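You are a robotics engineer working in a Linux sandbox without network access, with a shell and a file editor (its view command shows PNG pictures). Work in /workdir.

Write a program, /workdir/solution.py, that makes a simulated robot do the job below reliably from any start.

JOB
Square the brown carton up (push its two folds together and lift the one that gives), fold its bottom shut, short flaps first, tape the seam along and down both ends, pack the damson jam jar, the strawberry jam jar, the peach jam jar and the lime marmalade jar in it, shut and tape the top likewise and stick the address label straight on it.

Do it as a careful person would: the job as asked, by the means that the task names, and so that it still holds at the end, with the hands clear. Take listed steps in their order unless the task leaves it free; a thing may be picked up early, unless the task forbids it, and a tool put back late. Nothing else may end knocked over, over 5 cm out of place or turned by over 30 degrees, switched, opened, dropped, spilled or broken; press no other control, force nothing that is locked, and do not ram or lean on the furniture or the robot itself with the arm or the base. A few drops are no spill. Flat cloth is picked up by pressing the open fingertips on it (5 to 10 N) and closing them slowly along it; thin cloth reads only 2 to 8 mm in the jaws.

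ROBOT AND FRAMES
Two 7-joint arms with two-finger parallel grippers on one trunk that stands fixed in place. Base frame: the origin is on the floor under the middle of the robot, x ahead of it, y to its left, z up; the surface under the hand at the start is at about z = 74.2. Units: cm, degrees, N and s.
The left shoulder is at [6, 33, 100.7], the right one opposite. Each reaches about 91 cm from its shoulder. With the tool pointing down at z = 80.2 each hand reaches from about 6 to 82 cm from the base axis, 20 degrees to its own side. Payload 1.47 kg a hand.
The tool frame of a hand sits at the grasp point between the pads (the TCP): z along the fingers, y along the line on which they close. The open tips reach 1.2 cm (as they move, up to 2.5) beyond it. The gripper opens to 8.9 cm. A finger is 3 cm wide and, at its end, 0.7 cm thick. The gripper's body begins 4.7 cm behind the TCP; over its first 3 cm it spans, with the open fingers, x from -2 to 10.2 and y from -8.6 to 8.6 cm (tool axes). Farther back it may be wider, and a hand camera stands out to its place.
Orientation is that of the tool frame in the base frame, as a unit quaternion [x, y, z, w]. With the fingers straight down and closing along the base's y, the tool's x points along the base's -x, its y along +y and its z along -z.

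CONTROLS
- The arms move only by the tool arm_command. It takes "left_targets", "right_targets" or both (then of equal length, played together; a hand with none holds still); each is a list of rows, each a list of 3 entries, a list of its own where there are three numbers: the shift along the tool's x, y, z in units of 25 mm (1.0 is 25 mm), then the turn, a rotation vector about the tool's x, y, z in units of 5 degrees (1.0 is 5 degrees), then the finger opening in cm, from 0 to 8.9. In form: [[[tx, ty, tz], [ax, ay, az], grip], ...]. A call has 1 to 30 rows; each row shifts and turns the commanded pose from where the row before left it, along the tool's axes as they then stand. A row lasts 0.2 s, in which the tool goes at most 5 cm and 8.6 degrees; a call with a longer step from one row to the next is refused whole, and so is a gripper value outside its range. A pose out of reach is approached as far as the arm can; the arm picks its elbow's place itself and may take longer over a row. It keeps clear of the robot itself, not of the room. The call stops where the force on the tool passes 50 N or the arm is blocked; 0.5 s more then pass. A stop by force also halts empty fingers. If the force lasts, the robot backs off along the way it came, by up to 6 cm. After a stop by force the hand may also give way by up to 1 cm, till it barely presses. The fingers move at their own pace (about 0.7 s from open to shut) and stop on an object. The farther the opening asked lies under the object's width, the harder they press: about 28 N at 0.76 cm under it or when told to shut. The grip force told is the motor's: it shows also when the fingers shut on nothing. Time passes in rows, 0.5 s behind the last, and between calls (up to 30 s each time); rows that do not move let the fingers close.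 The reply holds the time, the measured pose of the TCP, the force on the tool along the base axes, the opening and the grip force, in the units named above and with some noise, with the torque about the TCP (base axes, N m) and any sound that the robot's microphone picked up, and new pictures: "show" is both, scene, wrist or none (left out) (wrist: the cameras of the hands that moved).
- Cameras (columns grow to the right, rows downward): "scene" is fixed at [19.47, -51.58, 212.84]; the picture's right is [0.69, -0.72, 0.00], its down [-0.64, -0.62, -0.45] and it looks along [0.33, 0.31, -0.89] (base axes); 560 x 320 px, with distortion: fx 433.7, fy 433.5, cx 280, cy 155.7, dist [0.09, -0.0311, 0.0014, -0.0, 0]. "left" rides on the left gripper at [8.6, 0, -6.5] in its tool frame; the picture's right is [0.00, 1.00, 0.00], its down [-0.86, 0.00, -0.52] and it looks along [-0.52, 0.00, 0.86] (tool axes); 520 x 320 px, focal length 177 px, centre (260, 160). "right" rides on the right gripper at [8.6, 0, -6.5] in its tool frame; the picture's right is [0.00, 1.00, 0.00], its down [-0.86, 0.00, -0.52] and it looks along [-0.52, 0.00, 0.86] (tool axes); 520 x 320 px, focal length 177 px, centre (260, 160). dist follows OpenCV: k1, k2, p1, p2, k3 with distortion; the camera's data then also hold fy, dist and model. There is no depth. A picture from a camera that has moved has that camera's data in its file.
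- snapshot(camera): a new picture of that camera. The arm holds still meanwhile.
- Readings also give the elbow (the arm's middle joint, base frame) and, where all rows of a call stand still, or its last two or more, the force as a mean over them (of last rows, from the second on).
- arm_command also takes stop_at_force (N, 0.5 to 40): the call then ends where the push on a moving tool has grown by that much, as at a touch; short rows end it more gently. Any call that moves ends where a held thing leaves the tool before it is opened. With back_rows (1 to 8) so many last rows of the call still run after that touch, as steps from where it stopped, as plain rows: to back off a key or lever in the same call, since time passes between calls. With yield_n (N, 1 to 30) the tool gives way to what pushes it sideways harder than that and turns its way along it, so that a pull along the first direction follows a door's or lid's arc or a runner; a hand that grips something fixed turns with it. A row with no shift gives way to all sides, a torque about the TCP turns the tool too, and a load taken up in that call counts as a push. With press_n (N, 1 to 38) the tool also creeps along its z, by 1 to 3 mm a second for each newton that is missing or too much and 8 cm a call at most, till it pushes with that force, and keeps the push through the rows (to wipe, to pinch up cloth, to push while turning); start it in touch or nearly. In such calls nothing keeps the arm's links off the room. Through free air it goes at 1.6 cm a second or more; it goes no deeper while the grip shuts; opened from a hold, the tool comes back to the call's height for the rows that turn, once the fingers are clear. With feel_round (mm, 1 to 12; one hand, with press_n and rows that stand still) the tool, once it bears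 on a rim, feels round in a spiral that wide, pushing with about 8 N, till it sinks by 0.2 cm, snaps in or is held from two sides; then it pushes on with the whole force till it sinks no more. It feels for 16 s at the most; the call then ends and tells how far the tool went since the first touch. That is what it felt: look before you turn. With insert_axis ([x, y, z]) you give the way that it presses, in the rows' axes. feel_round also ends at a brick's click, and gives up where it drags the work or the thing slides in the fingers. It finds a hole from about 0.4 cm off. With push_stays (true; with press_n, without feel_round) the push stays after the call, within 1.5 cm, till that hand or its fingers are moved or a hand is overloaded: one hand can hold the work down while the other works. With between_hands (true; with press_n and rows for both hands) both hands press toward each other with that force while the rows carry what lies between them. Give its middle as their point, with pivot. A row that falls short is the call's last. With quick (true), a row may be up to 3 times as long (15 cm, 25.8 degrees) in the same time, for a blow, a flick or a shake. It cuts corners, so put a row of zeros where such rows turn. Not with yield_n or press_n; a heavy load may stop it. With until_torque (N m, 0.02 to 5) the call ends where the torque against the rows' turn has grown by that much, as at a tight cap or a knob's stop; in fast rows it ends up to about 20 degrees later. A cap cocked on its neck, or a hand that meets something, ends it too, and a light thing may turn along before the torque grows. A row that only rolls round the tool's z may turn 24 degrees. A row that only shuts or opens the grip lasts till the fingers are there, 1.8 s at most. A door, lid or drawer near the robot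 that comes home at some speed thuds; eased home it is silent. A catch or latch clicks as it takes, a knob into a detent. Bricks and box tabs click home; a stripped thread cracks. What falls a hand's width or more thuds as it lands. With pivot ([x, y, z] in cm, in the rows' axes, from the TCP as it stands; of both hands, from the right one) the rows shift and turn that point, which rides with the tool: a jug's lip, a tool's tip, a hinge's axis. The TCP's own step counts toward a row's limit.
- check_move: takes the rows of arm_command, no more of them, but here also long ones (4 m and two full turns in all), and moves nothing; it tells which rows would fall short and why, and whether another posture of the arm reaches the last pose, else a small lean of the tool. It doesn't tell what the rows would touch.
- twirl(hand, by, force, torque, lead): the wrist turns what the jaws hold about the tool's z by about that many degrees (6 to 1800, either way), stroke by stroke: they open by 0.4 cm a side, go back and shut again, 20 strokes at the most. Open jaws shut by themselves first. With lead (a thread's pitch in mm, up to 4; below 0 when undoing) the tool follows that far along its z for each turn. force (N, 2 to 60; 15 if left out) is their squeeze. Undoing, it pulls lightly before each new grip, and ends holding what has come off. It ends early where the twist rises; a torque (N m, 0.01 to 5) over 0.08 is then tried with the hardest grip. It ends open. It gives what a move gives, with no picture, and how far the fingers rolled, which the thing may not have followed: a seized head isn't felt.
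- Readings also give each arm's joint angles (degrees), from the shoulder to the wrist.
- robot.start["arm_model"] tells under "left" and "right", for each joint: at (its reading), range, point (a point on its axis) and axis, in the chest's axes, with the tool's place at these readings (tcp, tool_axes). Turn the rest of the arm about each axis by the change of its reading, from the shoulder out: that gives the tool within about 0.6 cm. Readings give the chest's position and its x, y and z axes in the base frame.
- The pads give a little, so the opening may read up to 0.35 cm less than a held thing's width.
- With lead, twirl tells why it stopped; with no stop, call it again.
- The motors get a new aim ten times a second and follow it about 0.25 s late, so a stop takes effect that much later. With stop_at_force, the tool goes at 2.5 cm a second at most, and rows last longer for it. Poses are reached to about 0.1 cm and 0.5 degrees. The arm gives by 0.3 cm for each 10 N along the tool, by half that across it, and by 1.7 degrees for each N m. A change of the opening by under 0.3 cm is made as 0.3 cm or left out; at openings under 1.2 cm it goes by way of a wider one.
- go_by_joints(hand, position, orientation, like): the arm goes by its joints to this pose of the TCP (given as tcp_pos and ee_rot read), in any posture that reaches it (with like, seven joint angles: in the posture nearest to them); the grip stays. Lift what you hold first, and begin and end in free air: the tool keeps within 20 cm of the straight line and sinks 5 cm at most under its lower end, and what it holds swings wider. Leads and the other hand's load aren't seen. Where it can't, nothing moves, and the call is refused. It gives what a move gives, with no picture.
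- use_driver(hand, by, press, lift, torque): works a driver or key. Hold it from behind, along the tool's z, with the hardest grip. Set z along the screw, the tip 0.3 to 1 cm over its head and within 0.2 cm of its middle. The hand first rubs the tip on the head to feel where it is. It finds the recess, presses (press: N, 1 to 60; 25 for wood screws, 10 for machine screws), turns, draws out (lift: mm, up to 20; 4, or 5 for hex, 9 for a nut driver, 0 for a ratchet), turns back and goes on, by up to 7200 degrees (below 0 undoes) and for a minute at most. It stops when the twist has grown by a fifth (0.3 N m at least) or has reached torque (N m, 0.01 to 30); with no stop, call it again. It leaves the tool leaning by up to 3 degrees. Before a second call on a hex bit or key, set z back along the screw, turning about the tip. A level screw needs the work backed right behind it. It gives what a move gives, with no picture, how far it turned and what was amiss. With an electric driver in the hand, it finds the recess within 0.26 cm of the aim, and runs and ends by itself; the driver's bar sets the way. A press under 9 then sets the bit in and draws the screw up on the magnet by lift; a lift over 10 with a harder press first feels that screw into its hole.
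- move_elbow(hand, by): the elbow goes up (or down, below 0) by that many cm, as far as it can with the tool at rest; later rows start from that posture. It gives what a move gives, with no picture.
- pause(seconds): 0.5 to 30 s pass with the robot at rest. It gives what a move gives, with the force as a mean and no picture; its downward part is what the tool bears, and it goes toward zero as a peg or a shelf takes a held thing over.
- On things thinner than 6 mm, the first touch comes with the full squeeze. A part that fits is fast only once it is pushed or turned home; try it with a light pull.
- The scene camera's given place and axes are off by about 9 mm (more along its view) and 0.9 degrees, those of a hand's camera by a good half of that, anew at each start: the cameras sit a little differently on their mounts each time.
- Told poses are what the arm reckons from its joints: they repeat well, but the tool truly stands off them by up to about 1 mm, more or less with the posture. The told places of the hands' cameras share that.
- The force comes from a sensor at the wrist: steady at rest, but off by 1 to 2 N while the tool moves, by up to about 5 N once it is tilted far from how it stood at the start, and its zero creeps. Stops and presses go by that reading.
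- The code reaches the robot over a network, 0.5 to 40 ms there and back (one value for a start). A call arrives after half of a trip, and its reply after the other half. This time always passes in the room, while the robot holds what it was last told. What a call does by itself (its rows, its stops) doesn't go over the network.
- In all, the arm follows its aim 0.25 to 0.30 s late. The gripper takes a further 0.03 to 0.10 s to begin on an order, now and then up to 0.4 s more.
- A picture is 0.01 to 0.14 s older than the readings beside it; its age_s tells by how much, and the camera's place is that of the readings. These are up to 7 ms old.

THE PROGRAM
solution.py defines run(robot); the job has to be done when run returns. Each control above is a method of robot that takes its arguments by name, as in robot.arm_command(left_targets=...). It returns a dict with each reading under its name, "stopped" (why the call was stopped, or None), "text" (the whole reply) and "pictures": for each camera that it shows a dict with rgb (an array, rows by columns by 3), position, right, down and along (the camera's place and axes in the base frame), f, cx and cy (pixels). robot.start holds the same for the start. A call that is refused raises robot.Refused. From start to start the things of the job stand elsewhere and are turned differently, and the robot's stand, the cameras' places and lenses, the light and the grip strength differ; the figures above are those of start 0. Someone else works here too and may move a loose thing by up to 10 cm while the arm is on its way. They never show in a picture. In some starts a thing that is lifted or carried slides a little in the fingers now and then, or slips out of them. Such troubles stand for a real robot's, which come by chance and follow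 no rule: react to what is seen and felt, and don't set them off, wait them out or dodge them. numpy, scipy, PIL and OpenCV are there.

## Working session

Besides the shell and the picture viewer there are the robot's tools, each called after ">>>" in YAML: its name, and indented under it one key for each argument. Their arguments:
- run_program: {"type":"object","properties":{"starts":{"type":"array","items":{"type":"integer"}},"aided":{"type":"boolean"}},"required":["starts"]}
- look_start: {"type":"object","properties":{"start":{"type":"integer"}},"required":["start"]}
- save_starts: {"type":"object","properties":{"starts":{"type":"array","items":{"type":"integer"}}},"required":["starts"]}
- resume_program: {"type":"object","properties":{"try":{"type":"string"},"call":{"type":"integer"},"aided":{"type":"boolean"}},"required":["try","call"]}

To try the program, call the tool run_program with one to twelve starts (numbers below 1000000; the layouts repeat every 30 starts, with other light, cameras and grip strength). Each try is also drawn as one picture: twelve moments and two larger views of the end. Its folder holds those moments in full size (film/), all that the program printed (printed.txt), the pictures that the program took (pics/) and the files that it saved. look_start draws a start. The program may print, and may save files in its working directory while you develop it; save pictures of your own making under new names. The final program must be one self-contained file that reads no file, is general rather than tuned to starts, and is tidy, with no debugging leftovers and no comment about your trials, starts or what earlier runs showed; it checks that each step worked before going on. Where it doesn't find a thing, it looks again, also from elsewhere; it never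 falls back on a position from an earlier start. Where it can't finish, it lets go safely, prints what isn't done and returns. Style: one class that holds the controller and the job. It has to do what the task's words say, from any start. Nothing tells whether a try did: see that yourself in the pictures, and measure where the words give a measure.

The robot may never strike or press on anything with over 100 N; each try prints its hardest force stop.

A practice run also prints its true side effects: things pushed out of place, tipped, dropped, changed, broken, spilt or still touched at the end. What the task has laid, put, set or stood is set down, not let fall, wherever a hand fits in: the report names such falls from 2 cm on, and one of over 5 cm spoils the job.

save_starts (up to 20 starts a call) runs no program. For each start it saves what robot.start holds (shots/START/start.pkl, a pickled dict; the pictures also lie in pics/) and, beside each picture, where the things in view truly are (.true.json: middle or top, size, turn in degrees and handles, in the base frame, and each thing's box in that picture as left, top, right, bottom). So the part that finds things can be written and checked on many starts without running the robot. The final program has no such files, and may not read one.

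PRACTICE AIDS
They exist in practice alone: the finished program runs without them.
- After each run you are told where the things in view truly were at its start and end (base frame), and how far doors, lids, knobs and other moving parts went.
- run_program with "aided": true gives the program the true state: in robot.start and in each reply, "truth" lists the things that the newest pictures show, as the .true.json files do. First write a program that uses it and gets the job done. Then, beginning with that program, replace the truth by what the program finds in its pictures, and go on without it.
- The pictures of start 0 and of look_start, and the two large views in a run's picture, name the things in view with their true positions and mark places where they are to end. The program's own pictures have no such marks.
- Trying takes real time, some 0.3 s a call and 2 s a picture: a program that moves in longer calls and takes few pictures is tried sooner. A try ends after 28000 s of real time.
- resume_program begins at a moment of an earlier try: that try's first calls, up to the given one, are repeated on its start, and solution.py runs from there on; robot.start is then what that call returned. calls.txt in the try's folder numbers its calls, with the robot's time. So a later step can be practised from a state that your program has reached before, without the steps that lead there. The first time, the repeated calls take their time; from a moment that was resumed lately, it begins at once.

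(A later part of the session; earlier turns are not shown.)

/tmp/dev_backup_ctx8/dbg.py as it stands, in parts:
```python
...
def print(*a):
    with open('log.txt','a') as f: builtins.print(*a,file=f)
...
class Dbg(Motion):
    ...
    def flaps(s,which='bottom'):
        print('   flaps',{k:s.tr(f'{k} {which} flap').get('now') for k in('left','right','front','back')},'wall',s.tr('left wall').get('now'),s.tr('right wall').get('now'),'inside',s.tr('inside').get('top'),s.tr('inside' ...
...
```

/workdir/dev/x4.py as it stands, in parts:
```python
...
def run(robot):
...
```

```bash
cd /workdir && cp dev/final_112.py solution.py && wc -l solution.py && ls dev && python3 dev/verify.py 114 0 6 && cat dev/verify.py
```

```text
1728 solution.py
b.sh
before_tidy
cal.py
cardbench.py
cardfit.py
colours.py
core.py
coverage.py
dbg.py
dry.py
dryjob.py
ed.py
final.py
final_072.py
final_088.py
final_094.py
final_097.py
final_112.py
fitik.py
flap.py
goj.py
gun.py
gunbench.py
ikfit.py
ikscan.py
j.py
jarbench.py
jumps.py
kin.py
kv.py
l.sh
last.py
levels.pkl
levels.py
lidbench.py
lidhsv.py
limits.py
m.sh
mats.pkl
mont.py
old
p0_head.py
p0_shapes.py
p1_motion.py
p2_vision.py
p3_box.py
p4_tape.py
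p5_jars.py
p6_label.py
p7_run.py
r.sh
refit.py
s.sh
scout.py
shots.py
sim.py
study.py
study10.py
study11.py
study12.py
study13.py
study14.py
study15.py
study16.py
study17.py
study18.py
study19.py
study2.py
study3.py
study4.py
study5.py
study6.py
study7.py
study8.py
study9.py
t.sh
tapebench.py
truth.py
verify.py
vis.py
wall.py
whitebench.py
whites.pkl
whites.py
x1.py
x2.py
x3.py
x4.py
114_start347 2; Traceback (most recent call last):
  File "/workdir/dev/verify.py", line 10, in <module>
    opened=[flaps[-1]-2]
            ~~~~~^^^^
IndexError: list index out of range
```

View /workdir/v/a.png

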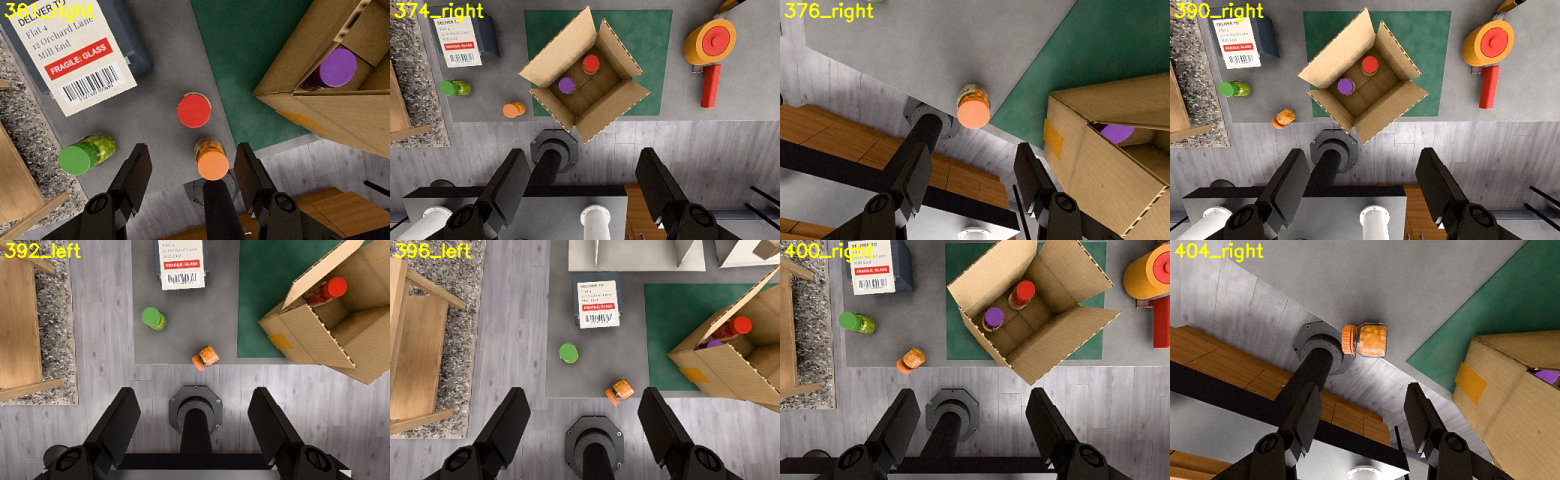

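```bash
cd /workdir && cat dev/verify.py
```

```text
# verify.py RUNPREFIX first count : per run one row: bottom seam, its two ends, jars in carton, top seam, its two ends, label
import glob,json,sys,os,numpy as np,cv2
from PIL import Image
rows=[]
for run in sorted(glob.glob('/workdir/runs/'+sys.argv[1]+'_*'))[int(sys.argv[2]):][:int(sys.argv[3])]:
    P=[(f,json.load(open(f[:-3]+'json'))) for f in sorted(glob.glob(run+'/pics/*.png'),key=lambda f:int(os.path.basename(f).split('_')[0])) if 'scene' not in f]
    L=lambda i:'left' in P[i][0][-9:]
    ends=[i for i in range(2,len(P)) if L(i) and not L(i-1) and P[i-1][1]['along'][1]>0.25 and P[i-1][1]['along'][0]<-0.2 and P[i][1]['along'][0]>0.2 and P[i-2][1]['position'][2]>115]
    flaps=[i for i in range(ends[0]+1,ends[-1]) if L(i) and P[i][1]['along'][0]>0.25 and P[i][1]['along'][1]<-0.25 and not L(i-1) and not L(i-2) and P[i-1][1]['position'][2]>115 and P[i-2][1]['position'][2]>115]
    opened=[flaps[-1]-2]
    pick=[ends[0]-2,ends[0]-1,ends[0],opened[-1],ends[-1]-2,ends[-1]-1,ends[-1],len(P)-1]
    ims=[]
    for k,i in enumerate(pick):
        im=np.array(Image.open(P[i][0]).convert('RGB')); h=(62 if k in(0,3,4,7) else 105)
        ims.append(cv2.resize(im[max(0,112-h):max(0,112-h)+2*h,260-h:260+h],(200,200),interpolation=cv2.INTER_CUBIC))
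    row=np.hstack(ims).copy(); cv2.putText(row,run.split('start')[1],(2,16),0,0.6,(255,255,0),2); rows.append(row); print(run[-12:],len(ends),end='; ')
Image.fromarray(np.vstack(rows)).save('/workdir/v/a.png')
```

```bash
cd /workdir && cat dev/p5_jars.py
```

```text
    # ---------------------------------------------------------------- jars

    def jar_grasp(self, hand, name, place, tilts, overlap=0.8):
        """The roomiest pose in reach from which a hand grips a jar by its top: (merit, pose); or None.

        The outlines of the hand and of the things are generous, so they may overlap a little.
        """
        found, ahead = [], bearing(place - SHOULDER[hand])
        for tilt, turn in itertools.product(tilts, range(-90, 91, 15)):
            toward = heading(ahead + turn)
            pose = place + (JAR_GRIP_HEIGHT - JAR_HEIGHT / 2) * Z, leaning(-toward, tilt, toward), 7.2
            if min(reach_left_over(hand, pose), reach_left_over(hand, moved(pose, 12 * Z))) > 2.5:
                room = self.room_for(pose, name)
                failed = sum(np.trace(pose[1].T @ axes) > 2.8 for axes in self.tried_grasps)
                if room > -overlap:
                    merit = min(room, 2.5) + 2 * min(room, 0.8) - abs(turn) / 100 - tilt / 60 - 1.5 * failed
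                    found.append((merit, pose))
        return max(found, key=lambda one: one[0], default=None)

    def search_table(self, names):
        """Look over the table from one place after another, till these jars are found. Gives those that are not."""
        for hand, ahead, left, back in (('left', -6, 34, 8), ('left', 4, 40, 16), ('right', -6, 14, 8),
                                        ('left', -8, 26, 20), ('right', -4, -22, 8)):
            if set(names) - set(self.jars):
                self.note_jars(self.look(hand, self.mat + [ahead, left, 0], [-back, 0, 38]))
                self.rest(hand)
        return [name for name in names if name not in self.jars]

    def find_jars(self, names):
        for name in self.search_table(names):
            raise Trouble(f'the {name} is not to be seen standing on the table')

    def sight_jar(self, hand, name):
        """Look where a jar is now, from where the hand is or else from nearby. Gives how far it has moved."""
        before = self.jars.pop(name)
        self.note_jars(self.view(hand))
        for offset in ([-15, 0, 26], [-8, 10, 33], [-8, -10, 33]):
            if name not in self.jars:
                self.rise(hand, 97)
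                self.note_jars(self.look(hand, before, offset))
        self.need(name in self.jars, f'the {name} is not where it was')
        return self.jars[name] - before

    def under_label(self, place):
        """Whether a jar stands partly under the end of the label that overhangs its feeder."""
        if not self.label:
            return False
        return all(abs((place - self.label[0]) @ turned(Z, self.label[1]))[:2] < LABEL_HALF_SIZE[:2] + JAR_RADIUS)

    def take_jar(self, hand, name, tilts, overlap=0.8):
        """Grip a jar and lift it over the others; the left hand makes way. Tells whether the jar was within reach."""
        for _ in range(5):
            grasp = self.jar_grasp(hand, name, self.jars[name], tilts, overlap)
            if grasp is None:
                return False
            pose, fingers = grasp[1], grasp[1][1][:, 2]
            self.tried_grasps.append(pose[1])
            if hand == 'right' and pose[0][1] + 30 > self.pose('left')[0][1]:
                self.shift('left', (pose[0][1] + 31 - self.pose('left')[0][1]) * Y)
            self.rise(hand, 99)
            self.move(**{hand: [self.raised(hand, moved(pose, -10 * fingers), 99), moved(pose, -10 * fingers)]})
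            off = self.sight_jar(hand, name)
            if np.linalg.norm(off) < 1.5:
                break
            self.tried_grasps.pop()
        pose, place = moved(pose, off), self.jars.pop(name)
        self.move(**{hand: [moved(pose, -10 * fingers), moved(pose, -4.5 * fingers)]})
        self.need(self.move(**{hand: pose}, stop_at_force=6), f'the fingers came down on the {name}')
        self.tried_grasps = []
        self.need(3.5 < self.grip(hand, 0) < 5.5, f'the fingers missed the {name}')
        self.mark('jar gripped')
        self.held, self.taken_at = (hand, name), pose
        self.lifted.add(name)
        if self.under_label(place):
            self.shift(hand, 0.3 * Z - 3.5 * heading(self.label[1]), step=1)
        self.shift(hand, 9.5 * Z, step=3)
        return True

    def set_jar_down(self, hand, pose, way_in):
        """Lower the jar along a direction till it stands, let it go, and draw the hand out the same way.

        A jar that has slid in the fingers lands early; a second touch tells that from a mere jolt.
        """
        for _ in range(2):
            landed = not self.move(**{hand: (pose[0] + 1.5 * way_in, pose[1])}, stop_at_force=4)
            early = self.pose(hand)[0][2] - pose[0][2]
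            self.mark('jar down')
            if early < 1:
                break
        self.need(landed and early < 4, 'a jar did not get down to its place')
        self.held = None
        self.grip(hand, self.opening(hand) + 1.2)
        self.shift(hand, -9 * way_in, step=2)

    def hand_on(self, name, tilt):
        """Let the left hand stand its jar where the right one reaches it."""
        found, held_at = [], np.degrees(np.arccos(min(1, -self.aim['left'][1][2, 2])))
        for x, y in itertools.product(range(-12, 4, 3), range(13, 42, 3)):
            place = self.mat + [x, y, JAR_HEIGHT / 2]
            if all(np.linalg.norm(place - there) > 7.5 for there in self.jars.values()):
                put = self.jar_grasp('left', name, place, [held_at])
                take = put and self.jar_grasp('right', name, place, [tilt])
                if take:
                    on_edge = abs(y - MAT_HALF_SIZE[1]) < 2.6
                    found.append((min(put[0], take[0]) + 0.02 * x - 2 * on_edge, put[1], place))
        self.need(found, f'there is no free place for the {name} that both hands reach')
        _, pose, place = max(found, key=lambda one: one[0])
        self.move(left=(pose[0] + 9.5 * Z, pose[1]), step=3.5, turn=6)
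        self.shift('left', -5 * Z)
        self.set_jar_down('left', pose, -Z)
        self.jars[name] = place
        self.rest('left')

    def pack_jar(self, name):
        """Stand a jar at a free place in the carton. The hand leans inward so that its links pass the short flap."""
        def room(slot):
            return min([6] + [np.linalg.norm(slot[:2] - other) for other in self.packed.values()])

        if name in self.packed:
            return
        s, t, tilt = max(np.array(JAR_SLOTS), key=room)
        for overlap in (0.8, 2):
            if not self.held:
                self.find_jars([name])
                if not self.take_jar('right', name, [tilt], overlap):
                    self.rest('right')
                    self.take_jar('left', name, (0, 20, 35, 48), overlap)
        if self.carries('left'):
            self.hand_on(name, tilt)
            self.take_jar('right', name, [tilt])
        self.jars.pop(name, None)
        self.need(self.held, f'the {name} is out of reach')
        lean = turned(self.v, -12 * np.sign(s))
        pose = self.at(s, t, JAR_GRIP_HEIGHT + 0.2 - SHORT_HINGE), lean @ leaning(-self.v, tilt, self.v)
        way_in = -lean @ Z
        lifted = self.raised('right', self.pose('right'), 99)
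        self.move(right=[lifted, (pose[0] - 19 * way_in, pose[1])], step=3.5, turn=6)
        self.mark('over carton')
        self.set_jar_down('right', pose, way_in)
        self.shift('right', 10 * Z)
        self.rest('left')
        self.look_into_carton()
        if name not in self.packed:
            self.need(self.search_table([name]), f'the {name} still stands on the table')
            self.packed[name] = np.array([s, t])
```

```bash
cd /workdir && cat dev/p2_vision.py
```

```text
    # ---------------------------------------------------------------- seeing

    def view(self, hand, picture=None):
        """A hand camera's picture with its true place, and with the pixels that no hand or arm hides."""
        picture = picture or self.call('snapshot', camera=hand)['pictures'][hand]
        rgb = cv2.GaussianBlur(picture['rgb'].astype(np.float32) / 255, (0, 0), 0.7)
        view = corrected({'hand': hand, 'rgb': rgb, 'hsv': balanced(rgb, self.white[hand]), 'f': picture['f'],
                          'place': np.array(picture['position']), 'centre': np.array([picture['cx'], picture['cy']]),
                          'axes': np.column_stack([picture[axis] for axis in ('right', 'down', 'along')])},
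                         self.camera_error[hand])
        other = HANDS[hand == 'left']
        position, axes = self.pose(other)
        forearm = np.vstack([block(joint, 6) for joint in (position - WRIST_LENGTH * axes[:, 2],
                                                           np.array(self.reading[other + '_elbow']))])
        hidden = (placed(hand_shape(min(8.9, self.opening(hand)))[:4], *self.pose(hand))
                  + placed(hand_shape(min(8.9, self.opening(other))), position, axes) + [forearm])
        if self.carries(hand) in JARS:
            hidden += placed([drum(1.5 * Z, 3.2, 4)], *self.pose(hand))
        return {**view, 'clear': drawn(view, hidden) == 0}

    @staticmethod
    def camera_at(hand, target, offset, down=-X):
        """The pose of an open hand whose camera sees a target past the fingers, from as near an offset as it can."""
        place = target + offset
        while True:
            axes = tool_axes(target - place, down) @ turned(Y, 15 + CAMERA_TILT) @ turned(Z, 180)
            pose = place - axes @ CAMERA_PLACE, axes, 8.9
            spare = reach_left_over(hand, pose)
            if 2.5 < spare < 42:
                return pose
            place = place + unit(SHOULDER[hand] + 10 * Z - place) * (1 if spare < 20 else -1)

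    def look(self, hand, target, offset, down=-X):
        self.move(**{hand: self.camera_at(hand, target, offset, down)[:2 if self.carries(hand) else 3]})
        return self.view(hand)

    def look_from_left_end(self, target, offset):
        pose = self.camera_at('left', target, offset, -self.u)
        self.go('left', self.raised('left', pose, max(pose[0][2], 98)), LEFT_POSTURE['looking'])
        view = self.look('left', target, offset, -self.u)
        self.rest('left')
        return view

    def survey(self):
        """Look over the table from several places: find the mat and the jars, and calibrate the hands' cameras."""
        self.camera_error = {hand: np.zeros(6) for hand in HANDS}
        self.white = {hand: whitening(self.robot.start['pictures'][hand]['rgb'] / 255, True) for hand in HANDS}
        views = [self.view(hand, self.robot.start['pictures'][hand]) for hand in HANDS]
        for hand in HANDS:
            self.rest(hand)
        for target in ([62, -22, MAT_TOP], [55, -40, MAT_TOP], [55, 0, MAT_TOP]):
            views.append(self.look('right', np.array(target), [-3, 0, 48]))
            self.mat = self.fit_mat(views[-1])
            if self.mat is not None:
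                break
        self.need(self.mat is not None, 'the packing mat is not to be seen')
        overview, targets = len(views) - 1, {'left': self.mat + 33 * Y, 'right': self.mat - 17 * Y}
        for offset, twist in (((-5, 4, 29), 60), ((-24, 5, 27), -5), ((-7, 0, 40), -10)):
            for hand, target in targets.items():
                self.go(hand, self.camera_at(hand, target, np.multiply(offset, [1, SIDE[hand], 1]),
                                             -heading(SIDE[hand] * twist)), ELBOW_UP)
            views += [self.view(hand) for hand in HANDS]
        views = self.calibrated(views)
        self.mat = self.fit_mat(views[overview])
        self.mark('mat', self.mat)
        self.set_carton(self.mat, -Y, 'flat')
        self.gun = self.fit_gun(views[-1])
        for view in views[-4::2]:
            self.label = self.fit_label(view, LABEL_HEIGHT) or self.label
            self.note_jars(view)
        for hand in HANDS:
            self.rest(hand)

    def calibrated(self, views):
        """Set the cameras' errors and tints from the first views, and give these views as they truly are."""
        self.camera_error = mount_errors(views)
        self.mark('calibrated', *self.camera_error.values())
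        for hand in HANDS:
            own = [view for view in views if view['hand'] == hand]
            self.white[hand] = whitening(np.array([view['rgb'] for view in own]),
                                         np.array([self.bare_table(view) for view in own]))
        return [{**corrected(view, self.camera_error[view['hand']]),
                 'hsv': balanced(view['rgb'], self.white[view['hand']])} for view in views]

    def bare_table(self, view):
        """The pixels that show the grey table beside the mat."""
        table, mat = (drawn(view, [block(self.mat, half)]) > 0 for half in ([16, 50, 0], MAT_HALF_SIZE + 2))
        return table & ~mat & view['clear'] & colourless(view)

    @staticmethod
    def fit_mat(view):
        """The middle of the green mat; or None."""
        green = [on_level(view, patch, MAT_TOP) for patch in patches(coloured(view, 'mat'), 300)]
        if not green or len(green[0]) < 1000:
            return None
        points = np.vstack([part for part in green if np.linalg.norm(part.mean(0) - green[0].mean(0)) < 45])
        covered = grown(coloured(view, 'card') | coloured(view, 'red'), 2)
        values, _ = fit([(coloured(view, 'mat'), view['clear'] & ~covered)],
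                        lambda values: [drawn(view, [block(np.r_[values, MAT_TOP], MAT_HALF_SIZE)])],
                        np.percentile(points[:, :2], [0.5, 99.5], axis=0).mean(0), [5, 5])
        return np.r_[values, MAT_TOP]

    def on_table(self, point):
        return abs(point[0] - self.mat[0]) < 19 and -45 < point[1] - self.mat[1] < 56

    def near_mat(self, point):
        return abs(point[0] - self.mat[0]) < 18 and abs(point[1] - self.mat[1]) < 28

    def card_in(self, view):
        """The pixels that show card, and those that tell whether they do."""
        card = grown(~grown(~coloured(view, 'card'), 1), 1)
        card = ~grown(~grown(card, 3), 3)
        counts = view['clear'] & (card | ~binary_fill_holes(card))
        if self.gun:
            counts = counts & (drawn(view, placed([drum(GUN_ROLL, 6, 3)], self.gun[0], turned(Z, self.gun[1]))) == 0)
        return card, counts

    def free_end(self, stance):
        """Whether it is the bottom (0) or the top (1) whose flaps can be handled."""
        return int(stance == 'upright' or (stance == 'lying' and self.leans[0].min() > 70))

    def fit_carton(self, views, stance, any_flaps):
        """How well the carton, standing so, fits some pictures, and its middle, direction, skew and flaps' leans."""
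        def outline(values):
            leans = self.leans.copy()
            leans[self.free_end(stance)] = np.clip(values[4:], -110, 90)
            shape = placed(carton_shape(stance, values[3], leans), np.r_[values[:2], height], turned(Z, values[2]))
            return [drawn(view, shape) for view in views]

        height, targets = MAT_TOP + MIDDLE_HEIGHT[stance], [self.card_in(view) for view in views]
        may_skew = stance in ('flat', 'on flaps') and self.leans[0].min() < 30
        places = [np.r_[self.middle[:2], bearing(self.u)]]
        for patch in patches(np.all(targets[0], axis=0), 1500)[:3]:
            points = on_level(views[0], patch, height + (0 if stance == 'flat' else LID))
            place, size, angle = cv2.minAreaRect(points[:, :2].astype(np.float32))
            turn = (angle + 90 * (size[1] > size[0]) - bearing(self.u) + 90) % 180 - 90
            if self.near_mat(place):
                places += [np.r_[place, bearing(self.u) + more] for more in (turn, 0)]
        flaps = self.leans[self.free_end(stance)]
        guesses = [flaps] + [[flaps[0], 0, 0], [flaps[0], 45, 45]] * any_flaps
        spread = np.r_[9, 9, 30, 10 if may_skew else 0.3, [0.1 + 40 * any_flaps] * 3]
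        best = 0, stance, None
        for place in places:
            for guess in guesses:
                values, agreement = fit(targets, outline, np.r_[place, 0, guess], spread)
                self.mark('carton fit', stance, values, agreement)
                if agreement > best[0] and self.near_mat(values):
                    best = agreement, stance, values
            if best[0] > GOOD_FIT:
                break
        return best

    def find_carton(self, beside_left=False, any_flaps=False):
        """Look where the carton is, in which of the stances that it may have, and on request how its flaps lean.

        From above alone, leaning flaps look like a shift of the carton; so they are looked at from its end too.
        """
        for aside in (0, 0, 8 * Z - 6 * X, 8 * Z - 10 * Y):
            offset = {'flat': -2 * X + 32 * Z, 'lying': -17 * X + 27 * Z, 'on flaps': -3 * X + 35 * Z,
                      'upright': -1 * X + 41 * Z}[self.stance]
            offset, down = (8 * self.u - 4 * self.v + 28 * Z, -self.v) if beside_left else (offset, -X)
            views = [self.look('right', self.middle, offset + aside, down)]
            if any_flaps:
                views.append(self.look_from_left_end(self.middle + 3 * Z, 20 * Z - 28 * self.u + aside))
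            fits = [self.fit_carton(views, stance, any_flaps) for stance in self.possible_stances]
            agreement, stance, values = max(fits, key=lambda one: one[0])
            if agreement > GOOD_FIT - 0.03 * any_flaps:
                before = self.middle
                self.set_carton(values, heading(values[2]), stance)
                if np.linalg.norm(self.middle - before) < 6:
                    self.skew, self.possible_stances = values[3], {stance}
                    if any_flaps:
                        self.free_flaps()[:] = 90 if min(values[5:]) > 70 else np.clip(values[4:], -110, 90)
                    return views[0]
        self.need(False, 'the carton is not to be seen as it should stand')

    def fit_gun(self, view):
        """The middle and the direction of the tape gun where it lies; or None."""
        def outline(values):
            return [drawn(view, placed(gun_shape(), np.r_[values[:2], GUN_HEIGHT], turned(Z, values[2])))]

        red = coloured(view, 'red')
        parts = [on_level(view, patch, GUN_HEIGHT + 2).mean(0) for patch in patches(red & view['clear'], 150)[:5]]
        found = []
        for core, handle in itertools.permutations(parts, 2):
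            if 8 < np.linalg.norm(core - handle) < 16 and self.on_table(core):
                yaw = bearing(core - handle) - 11
                guess = np.r_[(core - turned(Z, yaw) @ GUN_ROLL)[:2], yaw]
                found.append(fit([(red, view['clear'])], outline, guess, [3, 3, 20], (5, 2)))
        values, agreement = max(found, key=lambda one: one[1], default=(None, 0))
        self.mark('gun fit', values, agreement)
        return (np.r_[values[:2], GUN_HEIGHT], values[2]) if agreement > 0.7 else None

    def find_gun(self):
        place = self.gun[0] if self.gun else self.mat - 32 * Y
        for offset in ([-6, 0, 32], [-6, 0, 32], [-10, 0, 45], [-10, 15, 45], [-10, -15, 45]):
            found = self.fit_gun(self.look('right', place, offset))
            if found and np.linalg.norm(found[0] - place) < 6:
                self.gun = found
                return
            place = found[0] if found else place
        self.need(False, 'the tape gun is not to be seen')

    def find_gun_in_hand(self):
        """Look how the gun hangs between the fingers, and so where its roller is. Tells whether it is well held."""
        view, (position, axes) = self.view('right'), self.pose('right')

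        def in_hand(sag, along, deeper):
            turn = turned(Y, -sag) @ DOWN
            return turn @ ([along, 0, deeper] - GUN_GRIP), turn

        def outline(values):
            return [drawn(view, placed(placed(gun_shape()[:1], *in_hand(*values)), position, axes))]

        handle = drawn(view, placed(placed(gun_shape()[1:], *in_hand(GUN_SAG, 0, 0)), position, axes))
        counts = view['clear'] & ~grown(handle > 0, 8)
        hue = (view['hsv'][..., 0] + 180) % 360 - 180
        usual = np.clip(np.median(hue[outline([GUN_SAG + 3, 0, 0])[0] > 0]), 0, 18)
        core = coloured(view, 'red') | ((abs(hue - usual) < 9) & (view['hsv'][..., 1] > 0.45))
        values, agreement = fit([(core, counts)], outline, [GUN_SAG, 0, 0], [10, 2, 0.3])
        self.mark('gun in hand', values, agreement)
        place, turn = in_hand(*values)
        self.gun_axes, self.roller = turn @ DOWN, place + turn @ GUN_ROLLER
        return agreement > 0.8 and abs(values[0] - GUN_SAG) < 10 and abs(values[1]) < 2.5

    def fit_jar(self, view, name):
        """The middle of a jar that stands upright on the table, in full view but for the label's overhang; or None."""
        def outline(values):
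            """The lid has the jar's colour, and the glass under it may have."""
            lid = drum(np.r_[values, TABLE_TOP + JAR_HEIGHT - 0.5], LID_RADIUS, 0.5)
            jar = drum(np.r_[values, TABLE_TOP + JAR_HEIGHT / 2], LID_RADIUS, JAR_HEIGHT / 2)
            return [np.maximum(drawn(view, [lid]), drawn(view, [jar]) * (0.3 + 0.5 * seen))]

        seen, counts, found = coloured(view, name) & (view['hsv'][..., 2] > 0.25), view['clear'], []
        hidden = ~np.pad(counts[1:-1, 1:-1], 1)
        if self.label:
            label = block(self.label[0], LABEL_HALF_SIZE + 0.2, turned(Z, self.label[1]))
            counts = counts & (drawn(view, [label]) == 0)
        for patch in patches(seen & counts, 60)[:6]:
            guess = on_level(view, patch, TABLE_TOP + 0.8 * JAR_HEIGHT).mean(0)
            at_carton = all(abs([self.u, self.v] @ (guess - self.middle)) < [HALF_LENGTH + 2, HALF_WIDTH + 2])
            if self.on_table(guess) and not at_carton and not (self.gun and np.linalg.norm(guess - self.gun[0]) < 16):
                values, agreement = fit([(seen, counts)], outline, guess[:2], [2, 2], (5, 2))
                inside = outline(values)[0] > 0.5
                if (inside & hidden).sum() < 0.01 * inside.sum():
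                    found.append((agreement * grown(inside, 3)[tuple(np.int32(patch).T[::-1])].mean(), values))
        agreement, values = max(found, key=lambda one: one[0], default=(0, None))
        self.mark('fit ' + name, values, agreement)
        return np.r_[values, TABLE_TOP + JAR_HEIGHT / 2] if agreement > 0.7 else None

    def note_jars(self, view):
        for name in JARS:
            place = None if name in self.packed else self.fit_jar(view, name)
            if place is not None:
                self.jars[name] = place

    def jar_in_carton(self, view, name):
        """Where in the carton (s, t) a disc like a lid shows a jar's colour more vividly than all round it; or None."""
        grid = np.stack(np.meshgrid(np.arange(-55, 56), np.arange(-40, 41)), axis=-1) / 5
        pixels = np.float32(project(view, self.at(grid[..., :1], grid[..., 1:], JAR_HEIGHT - SHORT_HINGE)) - 0.5)
        chroma = np.float32(coloured(view, name) * view['clear'] * view['hsv'][..., 1] * view['hsv'][..., 2])
        radius = np.linalg.norm(grid[25:-25, 40:-40], axis=-1)
        disc, ring = (cv2.filter2D(cv2.remap(chroma, pixels, None, cv2.INTER_LINEAR), -1, area / area.sum())
                      for area in (radius < LID_RADIUS - 0.3, (radius > LID_RADIUS + 0.3) & (radius < 3)))
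        contrast = (disc - ring) / (disc + 0.1) * (abs(grid) < [HALF_LENGTH - 2, HALF_WIDTH - 2]).all(-1)
        self.mark('lid ' + name, grid.reshape(-1, 2)[contrast.argmax()], contrast.max())
        return grid.reshape(-1, 2)[contrast.argmax()] if contrast.max() > 0.55 else None

    def look_into_carton(self, any_flaps=False):
        """Find the open carton, and note where in it the jars are."""
        view = self.find_carton(any_flaps=any_flaps)
        for name in self.lifted - set(map(self.carries, HANDS)):
            place = self.jar_in_carton(view, name)
            if place is not None:
                self.packed[name] = place
                self.jars.pop(name, None)

    @staticmethod
    def stripes(view, height):
        """The middle and the crosswise direction of each red patch on a level that could be the label's stripe."""
        found = []
        for patch in patches(grown(coloured(view, 'red'), 2), 80)[:8]:
            points = on_level(view, patch, height)[:, :2]
            variances, directions = np.linalg.eigh(np.cov(points.T))
            width, length = np.sqrt(12 * np.abs(variances))
            if 5 < length < 11 and width < 3.5:
                found.append(np.r_[points.mean(0), (bearing(directions[:, 0]) + 90) % 180 - 90])
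        return found

    def fit_label(self, view, height):
        """The middle and the direction of the label, lying level; or None."""
        def outline(values, half=LABEL_HALF_SIZE):
            return [drawn(view, [block(np.r_[values[:2], height], half, turned(Z, values[2]))])]

        found, value = [], view['hsv'][..., 2]
        for guess in filter(self.on_table, self.stripes(view, height)):
            paper = colourless(view) & (value > 0.62 * np.percentile(value[outline(guess)[0] > 0], 80))
            printed = outline(guess, LABEL_HALF_SIZE - [1.2, 0.8, 0])[0] > 0
            found.append(fit([(paper | printed, view['clear'])], outline, guess, [1.5, 1.5, 6], (3, 1.5)))
        values, agreement = max(found, key=lambda one: one[1], default=(None, 0))
        self.mark('label fit', values, agreement)
        return (np.r_[values[:2], height], values[2]) if agreement > 0.7 else None

    def shows_tape(self, view, stations):
        """Whether the colour at these places (s, h) on the seam is deeper than beside it, and not dark as in a gap."""
        def least(offset, s, h):
            spots = project(view, np.array([self.at(s, t, h) for t in (-offset, offset)]))
            return np.min([cv2.getRectSubPix(view['hsv'], (3, 3), spot).mean((0, 1)) for spot in spots], axis=0)

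        seam, beside = (np.array([least(offset, *station) for station in stations]) for offset in (0.5, 5.2))
        self.mark('tape', (seam - beside)[:, 1], (seam / beside)[:, 2].min())
        return all(seam[:, 1] > beside[:, 1] + 0.08) and all(seam[:, 2] > 0.7 * beside[:, 2])
```

```bash
cd /workdir && python3 - <<'E'
s=open('dev/verify.py').read()
s=s.replace("    opened=[flaps[-1]-2]\n","    if not flaps: print(run[-12:],'UNFINISHED',end='; '); continue\n    opened=[flaps[-1]-2]\n")
open('dev/verify.py','w').write(s)
E
python3 dev/verify.py 114 0 6 && cp v/a.png v/a1.png && python3 dev/verify.py 114 6 6 && cp v/a.png v/a2.png
```

```text
114_start347 2; 114_start348 UNFINISHED; 114_start349 2; 114_start350 2; 114_start351 2; 114_start352 2; 114_start353 2; 114_start354 2; 114_start355 2; 114_start356 2; 114_start357 2; 114_start358 2; 
```

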